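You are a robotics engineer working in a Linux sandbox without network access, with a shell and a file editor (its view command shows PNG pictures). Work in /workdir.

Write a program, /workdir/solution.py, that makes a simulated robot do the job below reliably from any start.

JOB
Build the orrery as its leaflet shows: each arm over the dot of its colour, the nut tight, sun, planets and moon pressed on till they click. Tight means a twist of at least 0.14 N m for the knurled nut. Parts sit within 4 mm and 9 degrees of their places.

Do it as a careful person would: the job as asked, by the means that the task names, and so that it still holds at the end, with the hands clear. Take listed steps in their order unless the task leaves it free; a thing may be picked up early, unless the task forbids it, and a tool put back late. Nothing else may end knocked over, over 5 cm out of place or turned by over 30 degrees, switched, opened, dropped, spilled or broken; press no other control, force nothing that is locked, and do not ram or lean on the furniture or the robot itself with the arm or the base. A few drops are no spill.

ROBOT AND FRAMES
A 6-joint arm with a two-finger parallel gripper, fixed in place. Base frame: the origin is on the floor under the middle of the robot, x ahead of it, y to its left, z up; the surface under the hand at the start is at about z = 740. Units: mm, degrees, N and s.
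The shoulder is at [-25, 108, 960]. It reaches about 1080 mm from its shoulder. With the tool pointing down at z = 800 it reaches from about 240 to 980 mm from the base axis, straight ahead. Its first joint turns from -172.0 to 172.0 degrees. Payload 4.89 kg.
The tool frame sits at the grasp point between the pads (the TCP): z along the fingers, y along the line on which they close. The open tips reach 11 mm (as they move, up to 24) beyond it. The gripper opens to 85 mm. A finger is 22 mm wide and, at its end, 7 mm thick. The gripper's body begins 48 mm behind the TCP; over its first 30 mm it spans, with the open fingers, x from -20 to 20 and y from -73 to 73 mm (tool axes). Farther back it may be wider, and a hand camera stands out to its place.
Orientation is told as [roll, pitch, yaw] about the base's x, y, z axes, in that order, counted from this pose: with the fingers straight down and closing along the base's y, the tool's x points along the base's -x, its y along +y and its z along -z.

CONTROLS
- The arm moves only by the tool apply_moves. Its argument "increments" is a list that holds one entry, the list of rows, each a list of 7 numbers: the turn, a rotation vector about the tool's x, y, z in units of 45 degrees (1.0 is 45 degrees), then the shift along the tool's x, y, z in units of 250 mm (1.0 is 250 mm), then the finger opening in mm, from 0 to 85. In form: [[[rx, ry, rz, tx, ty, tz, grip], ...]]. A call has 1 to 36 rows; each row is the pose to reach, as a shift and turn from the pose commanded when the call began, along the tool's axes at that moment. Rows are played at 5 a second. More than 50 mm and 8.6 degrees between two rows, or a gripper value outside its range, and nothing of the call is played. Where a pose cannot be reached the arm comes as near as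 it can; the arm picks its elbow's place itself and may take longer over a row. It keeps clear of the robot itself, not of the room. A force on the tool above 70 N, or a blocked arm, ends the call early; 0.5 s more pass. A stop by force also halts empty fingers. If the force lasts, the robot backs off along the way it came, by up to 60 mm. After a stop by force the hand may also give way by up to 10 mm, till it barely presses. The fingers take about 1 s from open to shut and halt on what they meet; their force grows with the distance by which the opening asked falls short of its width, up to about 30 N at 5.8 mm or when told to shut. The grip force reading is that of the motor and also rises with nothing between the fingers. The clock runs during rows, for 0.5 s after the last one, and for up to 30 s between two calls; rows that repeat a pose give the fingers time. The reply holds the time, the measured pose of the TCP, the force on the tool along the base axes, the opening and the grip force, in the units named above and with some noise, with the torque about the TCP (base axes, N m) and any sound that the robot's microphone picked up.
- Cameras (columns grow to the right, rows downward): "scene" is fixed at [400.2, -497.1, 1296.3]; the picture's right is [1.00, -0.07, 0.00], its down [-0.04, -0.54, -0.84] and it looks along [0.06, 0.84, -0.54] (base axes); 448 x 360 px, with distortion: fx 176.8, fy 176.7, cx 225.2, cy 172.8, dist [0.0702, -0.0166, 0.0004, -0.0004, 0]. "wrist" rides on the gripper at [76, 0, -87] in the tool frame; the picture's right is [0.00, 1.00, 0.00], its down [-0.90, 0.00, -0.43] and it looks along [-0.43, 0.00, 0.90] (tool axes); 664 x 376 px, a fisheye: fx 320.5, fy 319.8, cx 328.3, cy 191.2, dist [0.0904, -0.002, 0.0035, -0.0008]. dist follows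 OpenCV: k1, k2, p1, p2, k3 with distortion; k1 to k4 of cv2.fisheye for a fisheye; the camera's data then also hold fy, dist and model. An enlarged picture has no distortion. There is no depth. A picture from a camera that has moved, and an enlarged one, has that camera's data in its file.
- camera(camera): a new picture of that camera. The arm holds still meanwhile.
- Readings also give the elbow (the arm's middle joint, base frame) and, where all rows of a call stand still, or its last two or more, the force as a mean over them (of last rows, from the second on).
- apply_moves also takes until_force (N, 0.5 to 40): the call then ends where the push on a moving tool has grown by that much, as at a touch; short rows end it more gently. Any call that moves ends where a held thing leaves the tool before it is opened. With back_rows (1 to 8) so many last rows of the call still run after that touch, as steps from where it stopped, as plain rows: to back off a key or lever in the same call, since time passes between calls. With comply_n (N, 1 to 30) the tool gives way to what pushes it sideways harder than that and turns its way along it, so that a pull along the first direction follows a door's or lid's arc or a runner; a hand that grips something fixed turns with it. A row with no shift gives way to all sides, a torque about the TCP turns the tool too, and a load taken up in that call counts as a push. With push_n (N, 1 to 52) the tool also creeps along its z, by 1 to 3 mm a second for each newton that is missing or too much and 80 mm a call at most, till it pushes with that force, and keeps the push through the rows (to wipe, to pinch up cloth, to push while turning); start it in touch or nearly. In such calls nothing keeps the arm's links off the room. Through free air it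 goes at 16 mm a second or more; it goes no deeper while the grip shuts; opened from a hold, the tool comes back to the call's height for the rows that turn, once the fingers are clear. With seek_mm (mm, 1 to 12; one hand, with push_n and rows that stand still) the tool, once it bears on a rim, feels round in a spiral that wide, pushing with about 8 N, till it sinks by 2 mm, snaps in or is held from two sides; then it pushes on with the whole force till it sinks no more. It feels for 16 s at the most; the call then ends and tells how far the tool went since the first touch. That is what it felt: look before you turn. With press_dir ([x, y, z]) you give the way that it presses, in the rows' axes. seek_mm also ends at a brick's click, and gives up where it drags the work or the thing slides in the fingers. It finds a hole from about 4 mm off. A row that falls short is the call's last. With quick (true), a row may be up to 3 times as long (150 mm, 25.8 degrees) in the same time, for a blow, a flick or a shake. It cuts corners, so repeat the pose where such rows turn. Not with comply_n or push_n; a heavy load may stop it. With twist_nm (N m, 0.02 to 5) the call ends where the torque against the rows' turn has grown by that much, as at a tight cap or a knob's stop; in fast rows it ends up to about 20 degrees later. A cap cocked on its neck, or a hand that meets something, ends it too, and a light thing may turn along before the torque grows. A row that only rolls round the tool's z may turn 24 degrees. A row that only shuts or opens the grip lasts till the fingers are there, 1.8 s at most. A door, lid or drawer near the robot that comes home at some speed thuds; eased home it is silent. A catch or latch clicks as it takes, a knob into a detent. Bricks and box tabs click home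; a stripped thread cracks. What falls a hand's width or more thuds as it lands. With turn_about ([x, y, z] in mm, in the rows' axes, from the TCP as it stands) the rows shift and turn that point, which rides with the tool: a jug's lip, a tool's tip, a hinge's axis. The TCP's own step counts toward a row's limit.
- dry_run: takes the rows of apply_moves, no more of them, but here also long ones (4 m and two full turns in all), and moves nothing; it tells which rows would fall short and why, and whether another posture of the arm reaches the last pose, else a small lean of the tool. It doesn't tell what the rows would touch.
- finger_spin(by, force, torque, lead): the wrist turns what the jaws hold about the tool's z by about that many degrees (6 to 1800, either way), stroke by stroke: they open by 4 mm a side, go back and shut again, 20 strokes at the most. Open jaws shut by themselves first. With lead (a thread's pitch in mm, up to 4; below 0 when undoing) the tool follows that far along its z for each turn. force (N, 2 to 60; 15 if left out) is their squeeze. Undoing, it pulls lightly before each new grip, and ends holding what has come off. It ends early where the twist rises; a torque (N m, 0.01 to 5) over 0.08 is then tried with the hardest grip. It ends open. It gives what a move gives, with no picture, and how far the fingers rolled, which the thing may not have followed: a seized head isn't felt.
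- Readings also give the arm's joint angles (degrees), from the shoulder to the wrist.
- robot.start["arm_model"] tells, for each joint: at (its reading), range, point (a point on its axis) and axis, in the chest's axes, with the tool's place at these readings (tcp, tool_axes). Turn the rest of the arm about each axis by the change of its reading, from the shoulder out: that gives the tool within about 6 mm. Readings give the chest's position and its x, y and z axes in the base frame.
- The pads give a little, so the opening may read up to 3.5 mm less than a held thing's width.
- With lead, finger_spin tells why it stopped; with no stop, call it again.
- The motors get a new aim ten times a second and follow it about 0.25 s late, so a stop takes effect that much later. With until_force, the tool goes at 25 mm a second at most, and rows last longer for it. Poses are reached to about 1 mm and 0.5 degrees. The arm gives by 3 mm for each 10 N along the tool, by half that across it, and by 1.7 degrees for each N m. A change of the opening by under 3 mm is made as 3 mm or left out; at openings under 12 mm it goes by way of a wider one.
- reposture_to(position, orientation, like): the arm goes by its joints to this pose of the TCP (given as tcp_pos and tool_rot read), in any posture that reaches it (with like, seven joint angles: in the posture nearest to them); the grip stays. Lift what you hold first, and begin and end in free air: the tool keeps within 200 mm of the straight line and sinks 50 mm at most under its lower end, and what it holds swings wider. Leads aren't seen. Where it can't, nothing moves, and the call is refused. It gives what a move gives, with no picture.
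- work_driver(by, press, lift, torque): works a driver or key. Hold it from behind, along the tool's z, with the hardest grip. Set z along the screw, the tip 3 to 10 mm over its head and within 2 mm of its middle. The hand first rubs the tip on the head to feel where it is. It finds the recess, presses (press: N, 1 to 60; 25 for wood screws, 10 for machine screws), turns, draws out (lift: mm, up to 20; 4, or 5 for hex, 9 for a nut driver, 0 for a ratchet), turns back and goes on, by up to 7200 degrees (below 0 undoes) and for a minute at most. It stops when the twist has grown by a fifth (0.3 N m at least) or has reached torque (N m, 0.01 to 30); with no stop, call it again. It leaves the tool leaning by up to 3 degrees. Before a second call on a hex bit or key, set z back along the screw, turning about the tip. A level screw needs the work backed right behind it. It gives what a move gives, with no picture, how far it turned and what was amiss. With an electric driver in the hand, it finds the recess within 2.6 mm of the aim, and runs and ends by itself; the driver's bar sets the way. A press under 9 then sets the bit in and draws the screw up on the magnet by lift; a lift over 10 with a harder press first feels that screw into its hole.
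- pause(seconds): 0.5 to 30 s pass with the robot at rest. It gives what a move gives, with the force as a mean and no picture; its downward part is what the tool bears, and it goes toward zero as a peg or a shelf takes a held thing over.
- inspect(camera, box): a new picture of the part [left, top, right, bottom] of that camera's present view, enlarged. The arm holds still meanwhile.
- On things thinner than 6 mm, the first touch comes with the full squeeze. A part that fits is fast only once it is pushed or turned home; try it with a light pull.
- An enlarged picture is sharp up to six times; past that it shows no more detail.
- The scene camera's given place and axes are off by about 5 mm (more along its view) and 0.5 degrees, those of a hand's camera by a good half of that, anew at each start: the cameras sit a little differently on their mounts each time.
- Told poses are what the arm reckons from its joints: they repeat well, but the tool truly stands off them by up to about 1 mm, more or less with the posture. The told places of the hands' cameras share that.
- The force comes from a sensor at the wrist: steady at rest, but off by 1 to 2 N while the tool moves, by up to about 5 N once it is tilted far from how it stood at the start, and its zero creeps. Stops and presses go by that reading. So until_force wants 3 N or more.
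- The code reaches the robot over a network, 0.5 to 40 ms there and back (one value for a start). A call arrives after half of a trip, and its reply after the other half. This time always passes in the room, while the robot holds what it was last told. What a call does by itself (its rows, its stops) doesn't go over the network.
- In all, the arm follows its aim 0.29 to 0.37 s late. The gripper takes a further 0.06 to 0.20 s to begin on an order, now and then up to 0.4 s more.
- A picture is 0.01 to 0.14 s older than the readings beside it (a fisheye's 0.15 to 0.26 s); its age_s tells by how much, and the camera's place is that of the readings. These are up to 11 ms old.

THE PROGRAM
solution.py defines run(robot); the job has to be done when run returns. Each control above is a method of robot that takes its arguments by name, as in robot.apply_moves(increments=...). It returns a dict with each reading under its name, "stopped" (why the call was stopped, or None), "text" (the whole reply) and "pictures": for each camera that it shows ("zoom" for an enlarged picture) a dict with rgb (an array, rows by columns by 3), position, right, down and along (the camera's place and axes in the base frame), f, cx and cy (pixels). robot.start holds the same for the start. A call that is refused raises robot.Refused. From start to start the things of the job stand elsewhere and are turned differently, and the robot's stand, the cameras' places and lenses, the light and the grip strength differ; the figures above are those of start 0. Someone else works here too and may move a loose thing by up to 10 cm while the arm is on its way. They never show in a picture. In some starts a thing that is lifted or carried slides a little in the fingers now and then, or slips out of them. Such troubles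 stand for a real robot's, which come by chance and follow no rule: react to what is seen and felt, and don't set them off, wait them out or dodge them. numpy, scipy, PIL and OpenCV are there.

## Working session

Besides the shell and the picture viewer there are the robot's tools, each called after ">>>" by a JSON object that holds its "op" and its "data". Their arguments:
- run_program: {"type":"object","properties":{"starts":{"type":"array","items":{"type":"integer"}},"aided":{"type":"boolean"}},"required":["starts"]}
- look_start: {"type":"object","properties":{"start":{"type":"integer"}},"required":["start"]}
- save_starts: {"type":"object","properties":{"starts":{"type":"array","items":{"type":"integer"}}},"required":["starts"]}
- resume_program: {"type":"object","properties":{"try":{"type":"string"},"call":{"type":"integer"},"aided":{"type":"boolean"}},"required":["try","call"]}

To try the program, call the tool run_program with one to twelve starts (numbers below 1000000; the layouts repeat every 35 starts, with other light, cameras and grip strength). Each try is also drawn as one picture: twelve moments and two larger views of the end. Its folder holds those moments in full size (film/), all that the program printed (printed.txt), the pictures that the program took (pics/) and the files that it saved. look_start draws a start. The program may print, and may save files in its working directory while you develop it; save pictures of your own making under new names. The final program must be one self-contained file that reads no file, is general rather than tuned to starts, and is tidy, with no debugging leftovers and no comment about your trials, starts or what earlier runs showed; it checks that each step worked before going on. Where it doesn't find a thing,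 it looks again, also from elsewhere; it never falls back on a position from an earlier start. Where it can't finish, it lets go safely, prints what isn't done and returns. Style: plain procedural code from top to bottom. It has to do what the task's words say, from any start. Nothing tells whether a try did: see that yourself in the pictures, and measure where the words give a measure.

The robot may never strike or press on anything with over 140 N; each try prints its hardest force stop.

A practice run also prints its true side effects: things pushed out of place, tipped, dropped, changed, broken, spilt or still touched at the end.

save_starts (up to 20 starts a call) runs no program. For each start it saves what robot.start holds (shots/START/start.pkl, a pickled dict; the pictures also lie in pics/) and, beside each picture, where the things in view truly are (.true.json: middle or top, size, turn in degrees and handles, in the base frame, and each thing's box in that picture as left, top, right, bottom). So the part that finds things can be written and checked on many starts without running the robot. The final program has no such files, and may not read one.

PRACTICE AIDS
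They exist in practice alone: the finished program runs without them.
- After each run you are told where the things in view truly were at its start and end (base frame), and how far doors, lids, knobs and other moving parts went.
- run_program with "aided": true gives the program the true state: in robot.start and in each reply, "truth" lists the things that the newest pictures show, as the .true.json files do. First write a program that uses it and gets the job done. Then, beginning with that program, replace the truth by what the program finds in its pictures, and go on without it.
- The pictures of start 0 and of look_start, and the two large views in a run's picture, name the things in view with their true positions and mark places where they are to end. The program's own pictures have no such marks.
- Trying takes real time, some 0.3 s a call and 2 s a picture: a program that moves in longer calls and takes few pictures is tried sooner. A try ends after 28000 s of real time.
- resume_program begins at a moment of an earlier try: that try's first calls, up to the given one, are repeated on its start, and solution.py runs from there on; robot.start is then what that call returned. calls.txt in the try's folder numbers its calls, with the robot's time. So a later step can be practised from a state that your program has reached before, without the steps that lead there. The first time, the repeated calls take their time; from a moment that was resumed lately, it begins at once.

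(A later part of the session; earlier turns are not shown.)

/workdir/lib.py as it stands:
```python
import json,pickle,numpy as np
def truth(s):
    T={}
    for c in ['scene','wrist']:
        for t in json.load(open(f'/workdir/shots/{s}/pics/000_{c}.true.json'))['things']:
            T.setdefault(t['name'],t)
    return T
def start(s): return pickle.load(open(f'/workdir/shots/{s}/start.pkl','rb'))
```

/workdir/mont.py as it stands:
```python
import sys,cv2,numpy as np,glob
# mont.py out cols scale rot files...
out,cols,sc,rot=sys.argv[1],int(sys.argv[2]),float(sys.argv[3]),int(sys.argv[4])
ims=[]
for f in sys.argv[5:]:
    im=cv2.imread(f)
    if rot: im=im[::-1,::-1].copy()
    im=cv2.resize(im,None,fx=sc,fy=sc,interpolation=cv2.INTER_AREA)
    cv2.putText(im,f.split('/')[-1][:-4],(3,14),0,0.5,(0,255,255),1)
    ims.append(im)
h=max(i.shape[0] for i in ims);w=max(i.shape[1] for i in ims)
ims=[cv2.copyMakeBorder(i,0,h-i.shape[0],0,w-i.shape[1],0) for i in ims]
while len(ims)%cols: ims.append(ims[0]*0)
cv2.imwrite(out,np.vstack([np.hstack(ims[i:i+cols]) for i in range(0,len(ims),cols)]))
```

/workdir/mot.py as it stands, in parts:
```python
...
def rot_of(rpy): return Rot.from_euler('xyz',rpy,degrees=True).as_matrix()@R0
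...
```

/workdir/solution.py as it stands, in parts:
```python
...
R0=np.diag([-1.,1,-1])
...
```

```bash
cd /workdir; python3 mont.py /tmp/m.png 6 0.5 0 $(ls runs/008_start0/pics/*zoom.png); python3 -c "
import pickle
from mot import *
np.set_printoptions(precision=2,suppress=True,linewidth=200)
L=pickle.load(open('runs/008_start0/log.pkl','rb'))
for r,w,_,_ in L:
    R=rot_of(r['tool_rot']); C=np.array([w['right'],w['down'],w['along']]).T
    C0=np.array([[0,1,0],[-0.9026,0,-0.4305],[-0.4305,0,0.9026]]).T
    print(r['tcp_pos'],r['tool_rot'],R.T@(w['position']-r['tcp_pos']),Rot.from_matrix(R.T@C@C0.T).as_rotvec(degrees=True),w['f'])
"
```

```text
[793.1, 262.4, 954.1] [-0.1, 24.1, 17.1] [ 74.88  -0.4  -87.77] [0.02 0.12 0.01] 1129.4
[714.8, 238.3, 947.5] [0.0, -0.9, 17.4] [ 75.14  -0.02 -87.49] [0.06 0.05 0.06] 1129.4
[657.8, 220.5, 917.1] [0.0, -21.2, 17.4] [ 74.88  -0.16 -87.61] [0.   0.13 0.05] 1129.4
[759.8, 233.5, 954.4] [-0.9, 9.6, 77.2] [ 75.    -0.7  -87.72] [-0.03  0.01  0.  ] 1129.4
[804.5, 217.1, 948.6] [-0.7, 0.7, 137.3] [ 74.8   -0.8  -87.59] [-0.09  0.03  0.03] 1131.9
[743.6, 273.2, 954.0] [-0.7, 25.5, 137.2] [ 74.91  -0.28 -87.59] [-0.07 -0.01 -0.03] 1131.9
[745.4, 273.0, 953.4] [6.0, 23.3, -171.2] [ 74.89  -0.51 -87.5 ] [-0.09 -0.03 -0.02] 1129.4
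[757.8, 227.4, 953.5] [-8.9, 11.6, 126.2] [ 74.9   -0.42 -87.8 ] [-0.11  0.05  0.05] 1131.1
[708.7, 292.7, 941.3] [-10.6, 36.0, 121.8] [ 75.31  -0.6  -87.83] [-0.11 -0.01 -0.04] 1131.9
[699.9, 273.1, 992.8] [6.8, 38.0, -170.0] [ 74.99  -0.63 -87.91] [-0.03 -0.05 -0.03] 1522.8
[728.5, 267.3, 866.8] [6.1, 38.0, -171.4] [ 74.89  -0.59 -87.73] [-0.07 -0.11 -0.06] 998.8
[827.6, 289.7, 1026.0] [5.6, 13.4, -173.0] [ 74.98  -0.19 -87.53] [-0.04 -0.11  0.03] 1613.7
[904.6, 369.7, 1024.6] [-3.8, 13.9, 149.0] [  78.94  983.32 -326.25] [ 87.93  39.18 -81.52] 457.0
[904.5, 369.6, 1025.2] [6.6, 12.8, -167.5] [-602.98  779.82 -327.54] [ 62.87  63.21 -49.12] 457.0
[740.0, 445.3, 875.7] [-5.7, 13.2, 140.9] [ 75.12  -0.39 -87.85] [-0.06  0.   -0.03] 569.0
[740.0, 445.3, 875.7] [-5.7, 13.2, 140.9] [ 75.12  -0.39 -87.85] [-0.06  0.   -0.03] 1087.2
[740.0, 445.3, 875.8] [-5.7, 13.2, 140.9] [ 75.04  -0.46 -87.76] [-0.06  0.   -0.03] 1087.2
[740.0, 445.3, 875.8] [-5.7, 13.2, 140.9] [ 75.04  -0.46 -87.76] [-0.06  0.   -0.03] 1087.2
```

View /tmp/m.png

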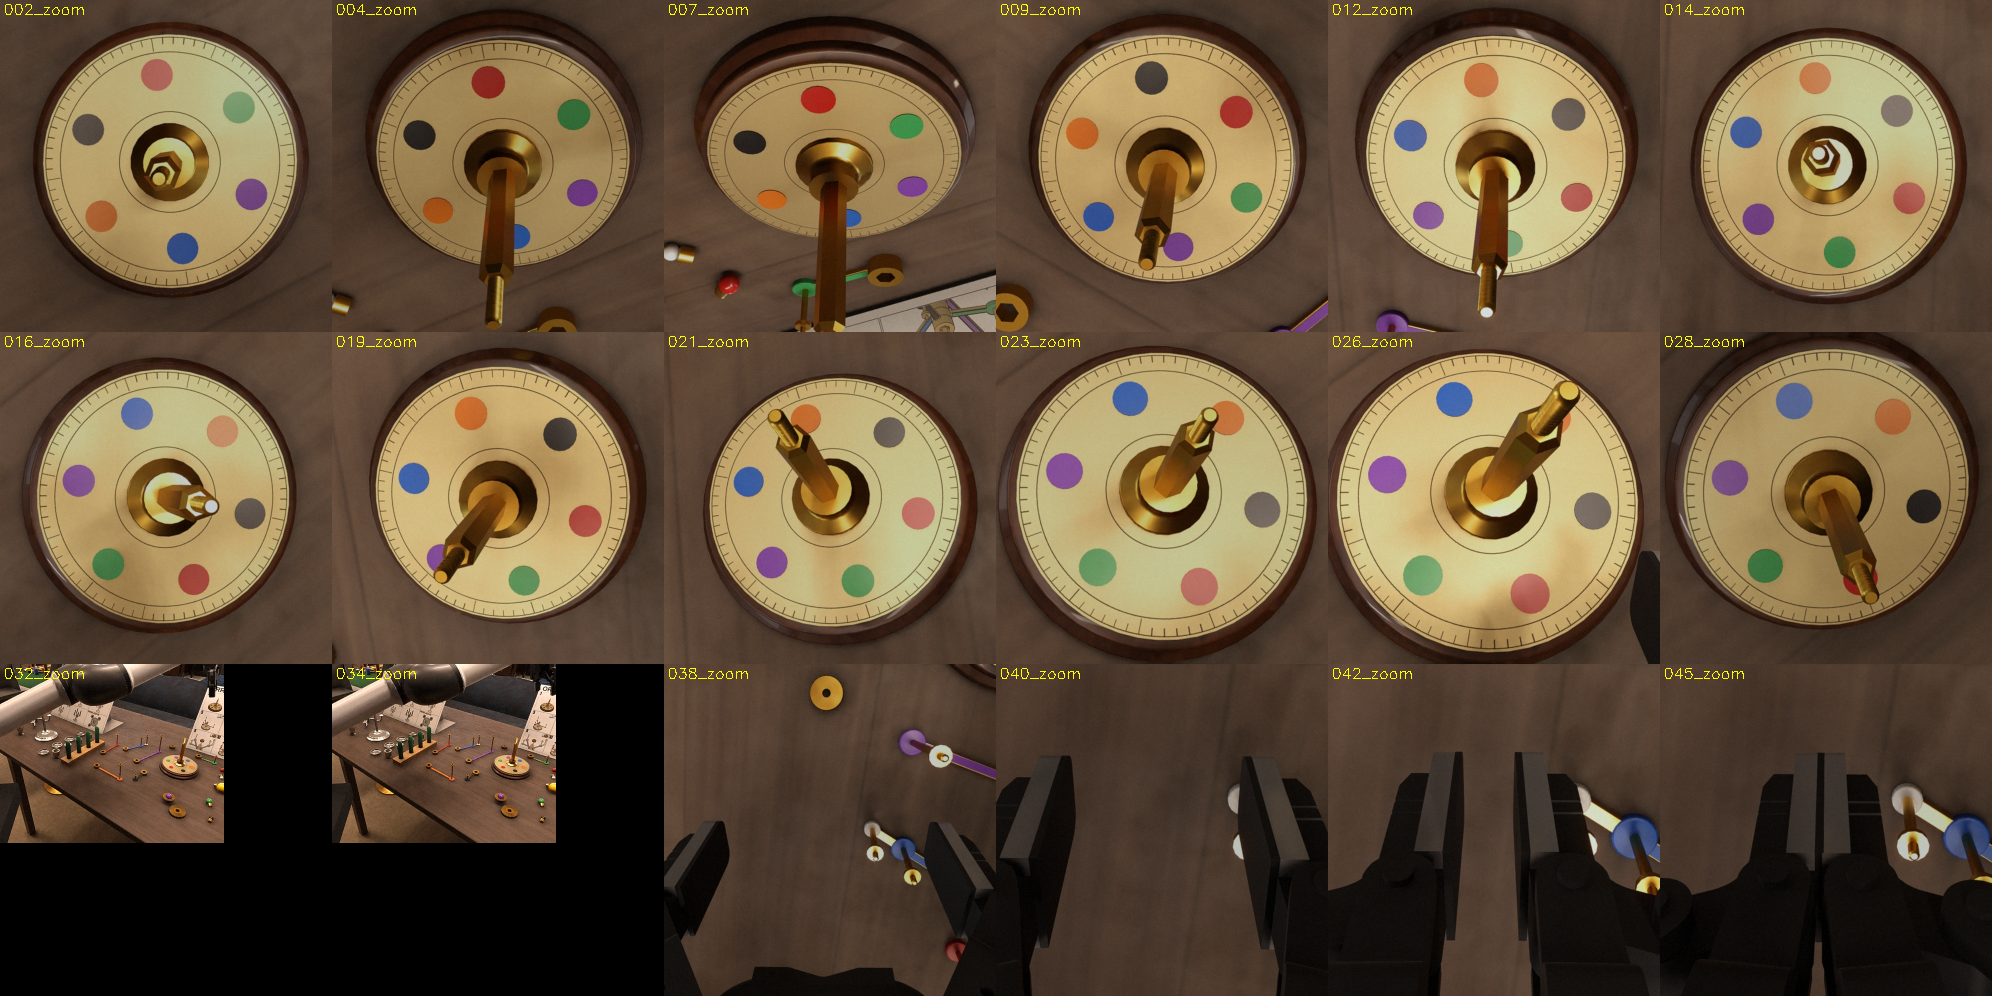

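```bash
cd /workdir; cat > cal1.py <<'E'
import pickle,sys
from mot import *
from scipy.optimize import least_squares
np.set_printoptions(precision=2,suppress=True,linewidth=200)
L=pickle.load(open('runs/008_start0/log.pkl','rb'))[:12]
def proj(w,P,cal=np.zeros(6)):
    C=np.array([w['right'],w['down'],w['along']]).T
    c=w['position']+C@cal[:3]; C=C@Rot.from_rotvec(cal[3:],degrees=True).as_matrix()
    v=(P-c)@C
    return v[...,:2]/v[...,2:]*w['f']+[w['cx'],w['cy']]
obs=[]
names=['red','green','purple','blue','orange','black']
for r,w,_,_ in L:
    im=cv2.GaussianBlur(w['rgb'],(0,0),1).astype(np.float32)
    o={}
    for k in range(6):
        a=np.radians(206-60*k); P=np.array([776+46*np.cos(a),249+46*np.sin(a),764])
        u=proj(w,P); rad=8*w['f']/np.linalg.norm(P-w['position'])
        # radial edges
        for it in range(3):
            t=np.linspace(0,2*np.pi,60,endpoint=False); s=np.linspace(0.3*rad,1.6*rad,120)
            X=(u[0]+np.cos(t)[:,None]*s).astype(np.float32); Y=(u[1]+np.sin(t)[:,None]*s).astype(np.float32)
            pr=cv2.remap(im,X,Y,cv2.INTER_LINEAR); g=np.linalg.norm(pr[:,4:]-pr[:,:-4],axis=2)
            j=g.argmax(1)+2; pts=np.c_[X[np.arange(60),j],Y[np.arange(60),j]]
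            e=cv2.fitEllipse(pts); u=np.array(e[0])
        d=pts-u; an=np.radians(e[2]); q=np.c_[d@[np.cos(an),np.sin(an)]/e[1][0]*2,d@[-np.sin(an),np.cos(an)]/e[1][1]*2]
        err=np.abs(np.linalg.norm(q,axis=1)-1).max()
        if err<0.05: o[k]=(u,max(e[1])/w['f']*np.linalg.norm(P-w['position']))
    obs.append(o); print({k:round(v[1],2) for k,v in o.items()})
def res(x):
    out=[]
    for (r,w,_,_),o in zip(L,obs):
        for k,(u,_) in o.items():
            a=np.radians(x[3]-60*k); P=np.array([x[0]+x[4]*np.cos(a),x[1]+x[4]*np.sin(a),x[2]])
            out.append((proj(w,P,x[5:])-u)/w['f']*np.linalg.norm(P-w['position']))
    return np.concatenate(out)
s=least_squares(res,np.r_[776,249,764,206,46,np.zeros(6)])
print(s.x,np.std(s.fun),np.sqrt(np.diag(np.linalg.inv(s.jac.T@s.jac)))*np.std(s.fun))
i=0
for o in obs:
    e=s.fun[i:i+2*len(o)].reshape(-1,2); i+=2*len(o); print(e.mean(0),e.std(0))
E
python3 cal1.py
```

```text
{3: np.float64(17.04), 5: np.float64(17.1)}
{2: np.float64(17.08), 5: np.float64(17.3)}
{0: np.float64(17.11), 2: np.float64(17.21), 5: np.float64(17.39)}
{3: np.float64(17.06), 5: np.float64(17.3)}
{2: np.float64(17.09), 3: np.float64(17.36)}
{3: np.float64(17.1)}
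{5: np.float64(17.14)}
{3: np.float64(17.18), 5: np.float64(17.38)}
{2: np.float64(17.08), 3: np.float64(16.96), 5: np.float64(17.31)}
{3: np.float64(16.91)}
{3: np.float64(16.98)}
{5: np.float64(17.1)}
[775.46 249.4  763.53 205.35  46.44   2.59  -3.04   3.38  -0.63  -0.51   0.05] 0.1995282271158525 [0.09 0.09 0.16 0.27 0.42 0.48 0.63 2.74 0.13 0.09 0.27]
[0.1  0.04] [0.03 0.07]
[-0.15  0.07] [0.07 0.07]
[-0.03  0.03] [0.07 0.07]
[ 0.4  -0.07] [0.01 0.03]
[ 0.27 -0.02] [0.01 0.05]
[-0.38 -0.26] [0. 0.]
[ 0.12 -0.01] [0. 0.]
[-0.06  0.  ] [0.07 0.14]
[-0.23 -0.04] [0.12 0.08]
[-0.03  0.64] [0. 0.]
[-0.09 -0.02] [0. 0.]
[ 0.04 -0.35] [0. 0.]
```

```bash
mkdir -p /workdir/src; cd /workdir; cat > src/a_head.py <<'E'
"""Builds the orrery: gear, six arms, nut, then sun, planets and moon.

Lengths are in mm and angles in degrees, in the robot's base frame. A pose of the tool is a
position p and a matrix R whose columns are the tool's axes.
"""
from types import SimpleNamespace as Record

import cv2
import numpy as np
from scipy import ndimage
from scipy.optimize import least_squares
from scipy.spatial.transform import Rotation

UP = np.array([0.0, 0.0, 1.0])
TOOL_DOWN = np.diag([-1.0, 1.0, -1.0])

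state = Record()


class Trouble(Exception):
    """A step that did not work; the text says why."""


E
cat > src/b_geom.py <<'E'
# ---------------------------------------------------------------- geometry

def unit(v):
    v = np.asarray(v, float)
    return v / np.maximum(np.linalg.norm(v, axis=-1, keepdims=True), 1e-12)


def length(v):
    return np.linalg.norm(v, axis=-1)


def heading(degrees):
    """The level unit vector(s) at this bearing."""
    a = np.radians(degrees)
    return np.stack([np.cos(a), np.sin(a), np.zeros_like(a)], -1)


def bearing(v):
    return np.degrees(np.arctan2(v[1], v[0]))


def wrapped(degrees, period=360.0):
    return (degrees + period / 2) % period - period / 2


def turn(axis, degrees):
    return Rotation.from_rotvec(unit(axis) * degrees, degrees=True).as_matrix()


def angle_between(a, b):
    return np.degrees(np.arccos(np.clip(unit(a) @ unit(b), -1, 1)))


def swing(a, b):
    """The smallest rotation that takes direction a to direction b."""
    return turn(np.cross(a, b), angle_between(a, b))


def at_height(p, z):
    return np.array([p[0], p[1], z], float)


def tool_frame(yaw, lean=0.0):
    """Fingers down, the camera looking towards yaw; a positive lean takes the camera up over the tips."""
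    return turn(UP, yaw) @ turn([0, 1, 0], lean) @ TOOL_DOWN


E
cat > src/c_arm.py <<'E'
# ---------------------------------------------------------------- the arm

def read_arm_model(start):
    """Link lengths and joint ranges of the arm."""
    model = start["arm_model"]
    point = np.array(model["point"]) + start["chest position"]
    side = np.array(model["axis"][1])
    down = np.array(model["tool_axes"])[:, 2]
    wrist = point[6] + down * ((point[5] - point[6]) @ down)

    def flat(v):
        return length(v - side * (v @ side))

    return Record(origin=point[0], upper=flat(point[3] - point[1]), fore=flat(point[4] - point[3]),
                  knuckle=flat(wrist - point[4]), offset=(wrist - point[0]) @ side,
                  inset=(wrist - point[4]) @ side,
                  hand=length(np.array(model["tcp"]) + start["chest position"] - wrist),
                  ranges=np.array(model["range"])[[0, 1, 3, 4, 5, 6]])


def posture(p, R):
    """Joint angles for a pose, the slack left in reach, and points along the wrist and forearm."""
    arm, z = state.arm, R[:, 2]
    wrist = p - arm.hand * z
    v = wrist - arm.origin
    pan = bearing(v) - np.degrees(np.arcsin(min(1.0, arm.offset / max(length(v[:2]), 1e-6))))
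    out, side = heading(pan), heading(pan + 90)
    ahead = unit(np.cross(z, side))
    knuckle = wrist - arm.knuckle * ahead
    far, high = (knuckle - arm.origin) @ out, knuckle[2] - arm.origin[2]
    span = np.hypot(far, high)
    bend = np.arccos(np.clip((span ** 2 - arm.upper ** 2 - arm.fore ** 2) / (2 * arm.upper * arm.fore), -1, 1))
    lift = np.arctan2(far, high) - np.arctan2(arm.fore * np.sin(bend), arm.upper + arm.fore * np.cos(bend))
    pitch = np.degrees(lift + bend - np.arctan2(ahead @ out, ahead[2])) + 90
    roll = np.degrees(np.arctan2(np.cross(ahead, -R[:, 0]) @ z, -R[:, 0] @ ahead))
    joints = np.array([pan, np.degrees(lift), np.degrees(bend), pitch, angle_between(z, side), roll])
    elbow = arm.origin + arm.upper * (np.sin(lift) * out + np.cos(lift) * UP) + (arm.offset - arm.inset) * side
    return Record(joints=joints, slack=arm.upper + arm.fore - span, ahead=ahead,
                  chain=np.array([wrist, knuckle, knuckle - arm.inset * side, elbow]))


def reachable(p, R, slack=6.0):
    pose = posture(p, R)
    low, high = state.arm.ranges.T
    margin = np.array([3, 3, 3, 3, 3, 2.5])
    return bool(pose.slack > slack and np.all(pose.joints > low + margin)
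                and np.all(pose.joints < high - margin) and 18 < pose.joints[4] < 162)


def between(p0, R0, p1, R1, share):
    """A pose on the straight way between two poses, on which the last joint turns evenly."""
    p = p0 + (p1 - p0) * share
    R = turn(np.cross(R0[:, 2], R1[:, 2]), angle_between(R0[:, 2], R1[:, 2]) * share) @ R0
    roll = posture(p0, R0).joints[5] * (1 - share) + posture(p1, R1).joints[5] * share
    return p, turn(R[:, 2], roll - posture(p, R).joints[5]) @ R


def take_readings(reply):
    state.reply = reply
    state.p = np.array(reply["tcp_pos"], float)
    state.R = Rotation.from_euler("xyz", reply["tool_rot"], degrees=True).as_matrix() @ TOOL_DOWN
    state.width = reply["grip_width"]
    state.force = np.array(reply.get("mean force", reply["ft_force"]), float)
    return reply


def play(poses, **options):
    """Plays poses, one a row, counted from where the tool is now."""
    rows = [[*Rotation.from_matrix(state.R.T @ R).as_rotvec(degrees=True) / 45,
             *state.R.T @ (p - state.p) / 250, state.grip] for p, R in poses]
    return take_readings(state.robot.apply_moves(increments=[np.array(rows).tolist()], **options))


def move(p, R=None, step=45.0, rest=1, **options):
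    """Goes straight to a pose in rows of at most step mm. Tells whether it went all the way."""
    p, R = np.asarray(p, float), state.R if R is None else R
    while True:
        count = max(1, int(np.ceil(length(p - state.p) / step)))
        while True:
            poses = [between(state.p, state.R, p, R, i / count) for i in range(count + 1)]
            largest = max(Rotation.from_matrix(a[1].T @ b[1]).magnitude() for a, b in zip(poses, poses[1:]))
            if np.degrees(largest) < 8.3:
                break
            count = int(count * np.degrees(largest) / 8.3) + 1
        last = count + rest <= 36
        reply = play(poses[1:] + poses[-1:] * rest if last else poses[1:35] + poses[34:35] * 2, **options)
        if reply["stopped"] or "out of reach" in reply["text"]:
            return False
        if last:
            return True


def set_grip(width):
    state.grip = float(np.clip(width, 0, 85))
    play([(state.p, state.R)] * 2)


def tip_reach(width):
    """How far the fingertips stand out beyond the tool's point at this opening."""
    return np.sqrt(57.5 ** 2 - (width / 2 - 5.5) ** 2) - 33.0


E
cat > src/d_cam.py <<'E'
# ---------------------------------------------------------------- pictures

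def as_view(picture):
    """A picture with its camera's place, corrected for how the camera sits on its mount."""
    view = Record(rgb=picture["rgb"], told=picture, centre=np.array([picture["cx"], picture["cy"]]),
                  focal=np.array([picture["f"], picture.get("fy", picture["f"])]),
                  dist=picture.get("dist"), p=state.p, R=state.R, width=state.width)
    remount(view, state.mount)
    return view


def remount(view, mount):
    axes = np.array([view.told["right"], view.told["down"], view.told["along"]], float).T
    view.eye = view.told["position"] + axes @ mount[:3]
    view.axes = axes @ Rotation.from_rotvec(mount[3:], degrees=True).as_matrix()


def fisheye_radius(angle, k):
    return angle * (1 + angle ** 2 * (k[0] + angle ** 2 * (k[1] + angle ** 2 * (k[2] + angle ** 2 * k[3]))))


def project(view, points):
    """Pixels (column, row) of points."""
    v = (points - view.eye) @ view.axes
    if view.dist is None:
        return v[..., :2] / np.maximum(v[..., 2:], 1e-3) * view.focal + view.centre
    off = np.maximum(length(v[..., :2]), 1e-9)
    radius = fisheye_radius(np.minimum(np.arctan2(off, v[..., 2]), 1.4), view.dist)
    return v[..., :2] * (radius / off)[..., None] * view.focal + view.centre


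def rays(view, pixels):
    """Unit directions in which pixels look."""
    flat = (np.asarray(pixels, float) - view.centre) / view.focal
    off = np.maximum(length(flat), 1e-9)
    if view.dist is not None:
        angles = np.linspace(0, 1.4, 400)
        flat = flat * (np.tan(np.interp(off, fisheye_radius(angles, view.dist), angles)) / off)[..., None]
    return unit(np.concatenate([flat, np.ones_like(flat[..., :1])], -1) @ view.axes.T)


def on_level(view, pixels, z):
    """The points at height z that pixels show."""
    d = rays(view, pixels)
    return view.eye + d * ((z - view.eye[2]) / np.minimum(d[..., 2:], -1e-3))


def sample(image, pixels):
    """Image values at pixels, which may lie between whole ones."""
    flat = np.asarray(pixels, np.float32).reshape(-1, 2)
    padded = np.resize(flat, (-(-len(flat) // 1024) * 1024, 2)).reshape(-1, 1024, 2)
    values = cv2.remap(image, padded, None, cv2.INTER_LINEAR, borderMode=cv2.BORDER_REPLICATE)
    return values.reshape(-1, *image.shape[2:])[:len(flat)].reshape(*np.shape(pixels)[:-1], *image.shape[2:])


def in_picture(view, pixels, margin=0.0):
    size = np.array(view.rgb.shape[1::-1])
    return np.all((pixels >= margin) & (pixels <= size - 1 - margin), -1)


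def read_camera(start):
    """The wrist camera's lens and its told place on the tool."""
    view = as_view(start["pictures"]["wrist"])
    return Record(centre=view.centre, focal=view.focal, dist=view.dist, rgb=view.rgb,
                  eye=state.R.T @ (view.eye - state.p), axes=state.R.T @ view.axes)


def camera_at(p, R):
    """The wrist camera as it would stand with the tool at this pose."""
    lens = state.lens
    return Record(centre=lens.centre, focal=lens.focal, dist=lens.dist, rgb=lens.rgb,
                  eye=p + R @ lens.eye, axes=R @ lens.axes)


def wide_view():
    return as_view(state.robot.camera(camera="wrist")["pictures"]["wrist"])


def close_view(point, radius):
    """An enlarged picture of all within radius of a point."""
    camera = camera_at(state.p, state.R)
    half = min(max(camera.focal[0] * radius / length(point - camera.eye), 40), 185)
    size = np.array(camera.rgb.shape[1::-1])
    middle = np.clip(project(camera, point), half, size - half)
    box = [int(round(v)) for v in (*(middle - half), *(middle + half))]
    return as_view(state.robot.inspect(camera="wrist", box=box)["pictures"]["zoom"])


def viewing_pose(point, distance, yaw, lean, raised=0.0):
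    """The pose from which the camera sees point, raised by so many degrees from the picture's middle."""
    R = tool_frame(yaw, lean)
    sight = state.lens.axes @ [0, -np.sin(np.radians(raised)), np.cos(np.radians(raised))]
    return point - R @ (state.lens.eye + sight * distance), R


E
cat > src/y_begin.py <<'E'
def begin(robot):
    state.robot = robot
    state.mount = np.zeros(6)
    take_readings(robot.start)
    state.grip = min(85.0, state.width)
    state.arm = read_arm_model(robot.start)
    state.lens = read_camera(robot.start)


E
cat > explore1.py <<'E'
import pickle
def run(robot):
    begin(robot)
    print(state.arm, posture(state.p,state.R).joints, robot.start['joint angles'])
    sc=robot.start['pictures']['scene']; log=[]
    def shot(off,h=75):
        v=state.p+off-sc['position']; u=sc['cx']+sc['f']*(v@sc['right'])/(v@sc['along']); w=sc['cy']+sc['f']*(v@sc['down'])/(v@sc['along'])
        z=robot.inspect(camera='scene',box=[int(u-h),int(w-h),int(u+h),int(w+h)])
        log.append((state.p,state.R,state.width,z['pictures']['zoom']))
    move([450,100,1100]); 
    for yaw,g in ((0,85),(90,85),(90,26),(-90,8)):
        state.grip=g
        print(move([430,-110,1080],tool_frame(yaw),rest=3), state.p, state.reply['tool_rot'],posture(state.p,state.R).joints.round(1), state.reply['joint angles'])
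        shot(np.array([0,0,70]),60)
    for yaw,lean in ((0,40),(0,-40),(60,-50)):
        print(move([520,-60,1000],tool_frame(yaw,lean),rest=1), state.p, state.reply['tool_rot'],posture(state.p,state.R).joints.round(1), state.reply['joint angles'])
        shot(-state.R[:,2]*100,90)
    pickle.dump(log,open('log.pkl','wb'))
E
cat src/[a-d]_*.py src/y_begin.py explore1.py > solution.py
```

```text
(no output)
```

>>> {"op": "run_program", "data": {"starts": [0]}}

```text
start 0: the program ran to its end; ended at 24 s after 15 calls; force stops 0; side effects: none; picture: runs/009_start0/film.png
truly, at the start (base frame, mm): orrery base middle [776.0, 249.0, 812.0], turned -34.0 degrees; gear wheel middle [683.0, 10.0, 745.0], turned -117.0 degrees; purple arm middle [672.0, 343.0, 786.0], turned 32.0 degrees; orange arm middle [481.0, 239.0, 780.0], turned -47.0 degrees; red arm middle [510.0, 421.0, 774.0], turned 44.0 degrees; blue arm middle [634.0, 429.0, 768.0], turned 21.0 degrees; green arm middle [915.0, 298.0, 762.0], turned -45.0 degrees; black arm middle [604.0, 206.0, 756.0], turned -142.0 degrees; purple planet middle [671.0, 64.0, 755.0], turned 78.0 degrees; orange planet middle [888.0, -3.0, 765.0], turned -91.0 degrees; red planet middle [947.0, 213.0, 747.0], turned -102.0 degrees; blue planet middle [1033.0, 84.0, 761.0], turned -141.0 degrees; green planet middle [803.0, 39.0, 748.0], turned 170.0 degrees; black planet middle [774.0, -30.0, 746.0], turned 139.0 degrees; knurled nut middle [805.0, 412.0, 746.0], turned 7.0 degrees; yellow sun middle [875.0, 104.0, 756.0], turned 30.0 degrees
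truly, at the end (base frame, mm): orrery base middle [776.0, 249.0, 812.0], turned -34.0 degrees; gear wheel middle [683.0, 10.0, 745.0], turned -117.0 degrees; purple arm middle [672.0, 343.0, 786.0], turned 32.0 degrees; orange arm middle [481.0, 239.0, 780.0], turned -47.0 degrees; red arm middle [510.0, 421.0, 774.0], turned 44.0 degrees; blue arm middle [634.0, 429.0, 768.0], turned 21.0 degrees; green arm middle [915.0, 298.0, 762.0], turned -45.0 degrees; black arm middle [604.0, 206.0, 756.0], turned -142.0 degrees; purple planet middle [671.0, 64.0, 755.0], turned 78.0 degrees; orange planet middle [888.0, -3.0, 765.0], turned -91.0 degrees; red planet middle [947.0, 213.0, 747.0], turned -102.0 degrees; blue planet middle [1033.0, 84.0, 761.0], turned -141.0 degrees; white moon middle [917.0, 174.0, 746.0], turned -8.0 degrees; green planet middle [803.0, 39.0, 748.0], turned 170.0 degrees; black planet middle [774.0, -30.0, 746.0], turned 139.0 degrees; knurled nut middle [805.0, 412.0, 746.0], turned 7.0 degrees
namespace(origin=array([ 60. ,   0. , 959.9]), upper=np.float64(425.0234435580081), fore=np.float64(392.00624782806676), knuckle=np.float64(99.99439093567422), offset=np.float64(133.98358958453164), inset=np.float64(126.9245995845316), hand=np.float64(242.02023103132422), ranges=array([[-170.,  170.],
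       [ -95.,  112.],
       [   2.,  164.],
       [ -66.,  273.],
       [-170.,  170.],
       [-175.,  175.]])) [38.29176879 13.5924336  80.8551865  94.4476201  90.         38.19176879] [38.3, 13.6, 0.0, 80.9, 94.5, 90.0, 38.2]
True [ 429.4 -109.9 1080.1] [-0.1, -0.2, -0.1] [-36.9 -17.7 114.   96.5  90.  -36.8] [-36.9, -17.7, 0.0, 114.0, 96.5, 90.0, -36.8]
True [ 430.5 -110.1 1080.6] [-0.1, -0.2, 89.8] [ -37.   -17.4  113.7   96.2   89.8 -126.8] [-37.0, -17.4, 0.0, 113.7, 96.2, 89.8, -126.7]
True [ 429.7 -110.  1079.6] [0.3, 0.3, 90.0] [ -36.6  -17.4  113.8   96.4   90.4 -126.6] [-36.6, -17.4, 0.0, 113.8, 96.4, 90.4, -126.7]
True [ 429.6 -110.  1079.9] [0.2, -0.1, -89.9] [-36.9 -17.7 114.   96.6  90.   53. ] [-36.9, -17.6, 0.0, 114.0, 96.6, 89.9, 53.0]
True [ 520.8  -60.2 1000.8] [0.5, 40.0, 0.3] [-18.2  20.7  85.5  67.5 101.3 -14.3] [-18.2, 20.7, 0.0, 85.4, 67.5, 101.3, -14.3]
True [519.6 -59.5 999.8] [-0.2, -39.8, -0.1] [-36.4 -15.5 143.2 161.7  67.9 -29.4] [-36.4, -15.4, 0.0, 143.2, 161.8, 67.9, -29.4]
True [519.7 -60.1 999.9] [-0.2, -50.1, 60.3] [ -49.3   -3.8  123.1   97.8   43.6 -118.8] [-49.3, -3.7, 0.0, 123.1, 97.7, 43.7, -118.8]
```

```bash
cd /workdir; cat > /tmp/ov.py <<'E'
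import pickle,numpy as np,cv2,sys
L=pickle.load(open('runs/009_start0/log.pkl','rb'))
out=[]
for p,R,w,z in L[:6]:
    im=cv2.resize(z['rgb'][:,:,::-1],None,fx=1.8,fy=1.8,interpolation=cv2.INTER_CUBIC)
    im=(255*(im/255.)**0.6).astype(np.uint8)
    C=np.array([z['right'],z['down'],z['along']]).T
    def pr(q):
        v=(p+R@np.array(q,float)-z['position'])@C; return tuple(int(x) for x in (v[:2]/v[2]*z['f']+[z['cx'],z['cy']]+.5)*1.8)
    for x in range(-100,126,25):
        for zz in range(-200,26,25):
            q=[x,0,zz] if abs(R[:,0]@z['right'])>0.5 else [0,x,zz]
            cv2.circle(im,pr(q),2 if (x%50 or zz%50) else 3,(0,255,0) if x and zz else (0,0,255),-1)
    cv2.circle(im,pr([75,0,-87.5]),4,(255,0,255),-1)
    out.append(im)
cv2.imwrite('/tmp/m.png',np.vstack([np.hstack(out[:2]),np.hstack(out[2:4]),np.hstack(out[4:6])]))
E
python3 /tmp/ov.py
```

```text
(no output)
```

View /tmp/m.png

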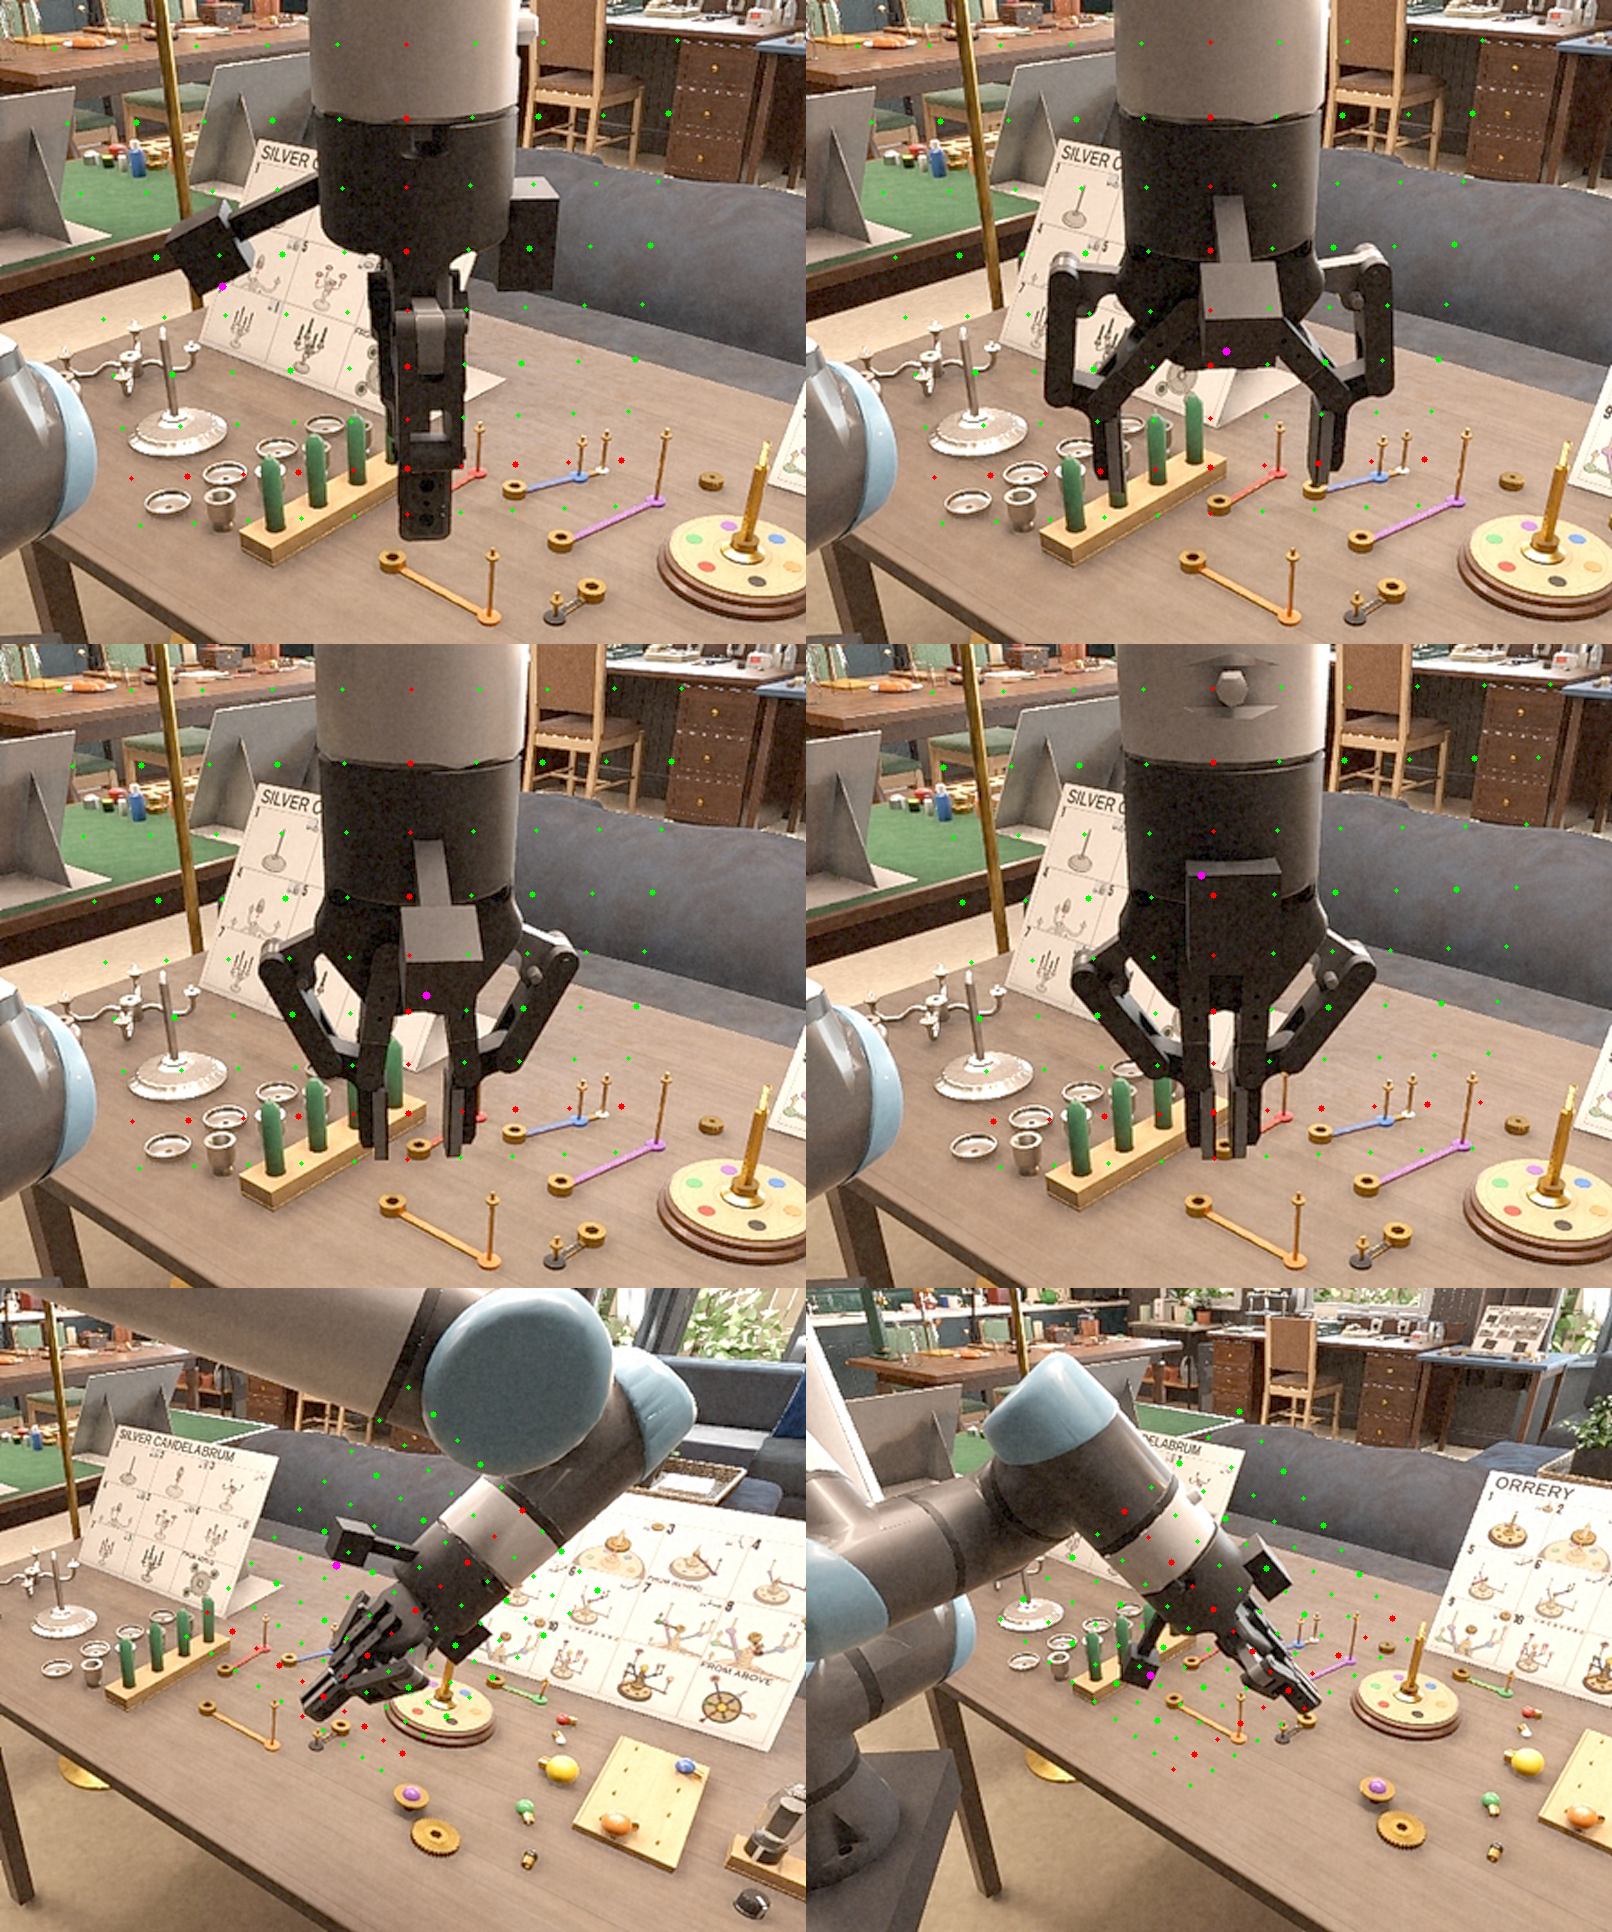

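```bash
cd /workdir
python3 -c "
from lib import *
import cv2; print(cv2.__version__, hasattr(cv2,'SIFT_create'))
im=np.full((700,1300,3),255,np.uint8)
for s in range(35):
    T=truth(s); b=np.array(T['orrery base']['centre'][:2])-[60,0]; a=np.arctan2(b[1],b[0])
    for n,t in T.items():
        if 'candle' in n or 'valve' in n or 'knob' in n: continue
        q=np.array(t['centre'][:2])-[60,0]; x=q@[np.cos(a),np.sin(a)]; y=q@[-np.sin(a),np.cos(a)]
        cv2.circle(im,(int(650-y*.9),int(700-(x-200)*.8)),3,(0,0,255) if 'arm' in n else (0,0,0) if 'base' in n else (255,0,0),-1)
for x in range(200,1100,100): cv2.line(im,(0,int(700-(x-200)*.8)),(1300,int(700-(x-200)*.8)),(200,200,200)); cv2.putText(im,str(x),(0,int(700-(x-200)*.8)),0,.5,0)
for y in range(-600,700,100): cv2.line(im,(int(650-y*.9),0),(int(650-y*.9),700),(200,200,200)); cv2.putText(im,str(y),(int(650-y*.9),15),0,.5,0)
cv2.imwrite('/tmp/m.png',im)
"
```

```text
4.12.0 True
```

View /tmp/m.png

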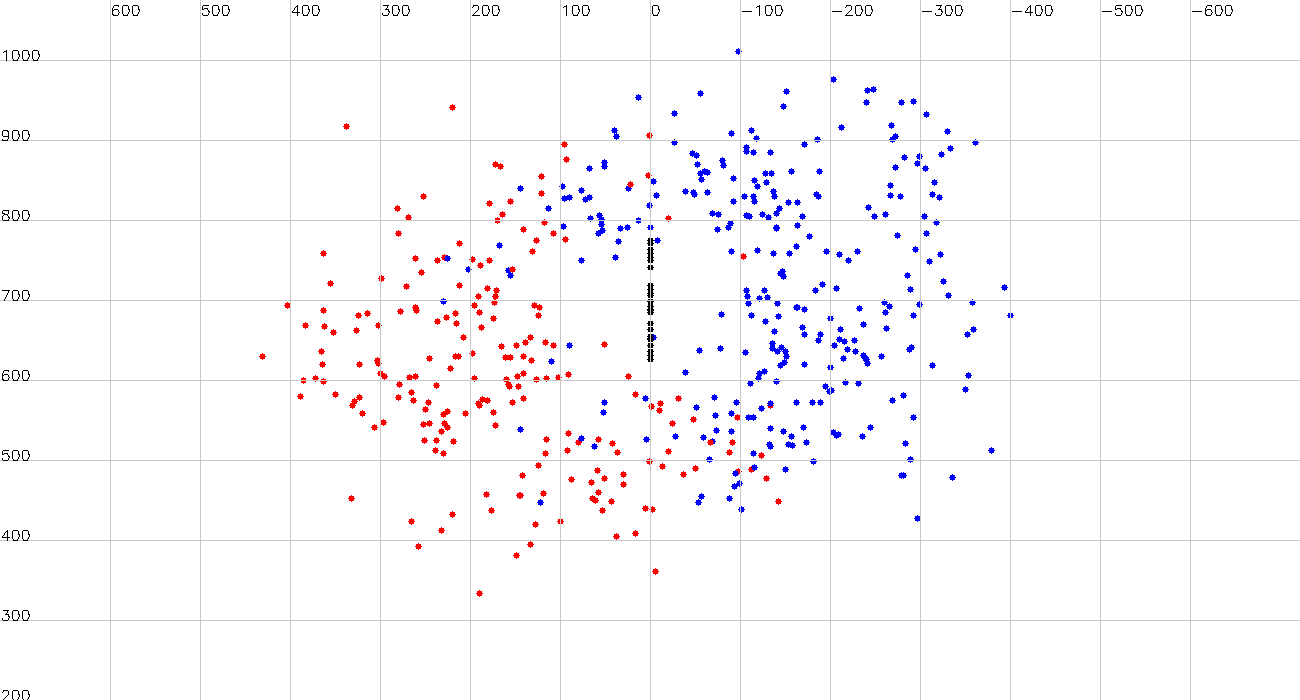

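```bash
cd /workdir; cat > collect.py <<'E'
import pickle
def keep(v,tag):
    LOG.append(dict(tag=tag,told={k:x for k,x in v.told.items() if k!='rgb'},png=cv2.imencode('.png',v.rgb)[1],p=v.p,R=v.R,width=v.width))
LOG=[]
def run(robot):
    begin(robot)
    T={t['name']:t for t in robot.start['truth']}
    def note(r):
        for t in r.get('truth',[]): T[t['name']]=t
    b=np.array(T['orrery base']['centre']); b[2]=763.5
    pan=bearing(b-state.arm.origin)
    move(at_height(state.p,1120))
    for radius,offs in ((430,(40,20,0,-20,-40)),(720,(-36,-18,0,18,36))):
        for o in offs:
            R=tool_frame(pan+o,8); eye=at_height(state.arm.origin+heading(pan+o)*radius,1210)
            p=eye-R@state.lens.eye
            assert reachable(p,R)
            move(p,R,rest=2)
            r=robot.camera(camera='wrist'); note(r); keep(as_view(r['pictures']['wrist']),'wide')
            keep(as_view(robot.inspect(camera='wrist',box=[158,0,498,340])['pictures']['zoom']),'survey')
    for yaw,lean,dist,raised in ((0,-5,290,0),(110,0,290,0),(-110,0,290,0),(0,-5,400,0),(60,0,300,20),(-60,0,300,20)):
        p,R=viewing_pose(b,dist,pan+yaw,lean,raised)
        if not reachable(p,R): print('skip',yaw); continue
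        move(p,R,rest=2); keep(close_view(b,80),'base')
    for n,t in sorted(T.items(),key=lambda kv:bearing(kv[1]['centre'])):
        if n.split()[-1] not in ('wheel','arm','planet','sun','moon','nut'): continue
        c=np.array(t['centre']); rad=45
        if 'arm' in n:
            c=at_height(c-heading(t['yaw'])*(t['size'][0]/2-13),752)
        az=bearing(c-state.arm.origin)
        for side in ((0,) if 'arm' in n else (45,-45)):
            for lean in (0,-10,-20,-30):
                p,R=viewing_pose(c,290,az+side,lean)
                if reachable(p,R,15): break
            p[2]=max(p[2],915)
            move(p,R,rest=2); keep(close_view(c,rad),n)
    pickle.dump((T,LOG),open('log.pkl','wb'))
E
cat src/[a-d]_*.py src/y_begin.py collect.py > solution.py
```

```text
(no output)
```

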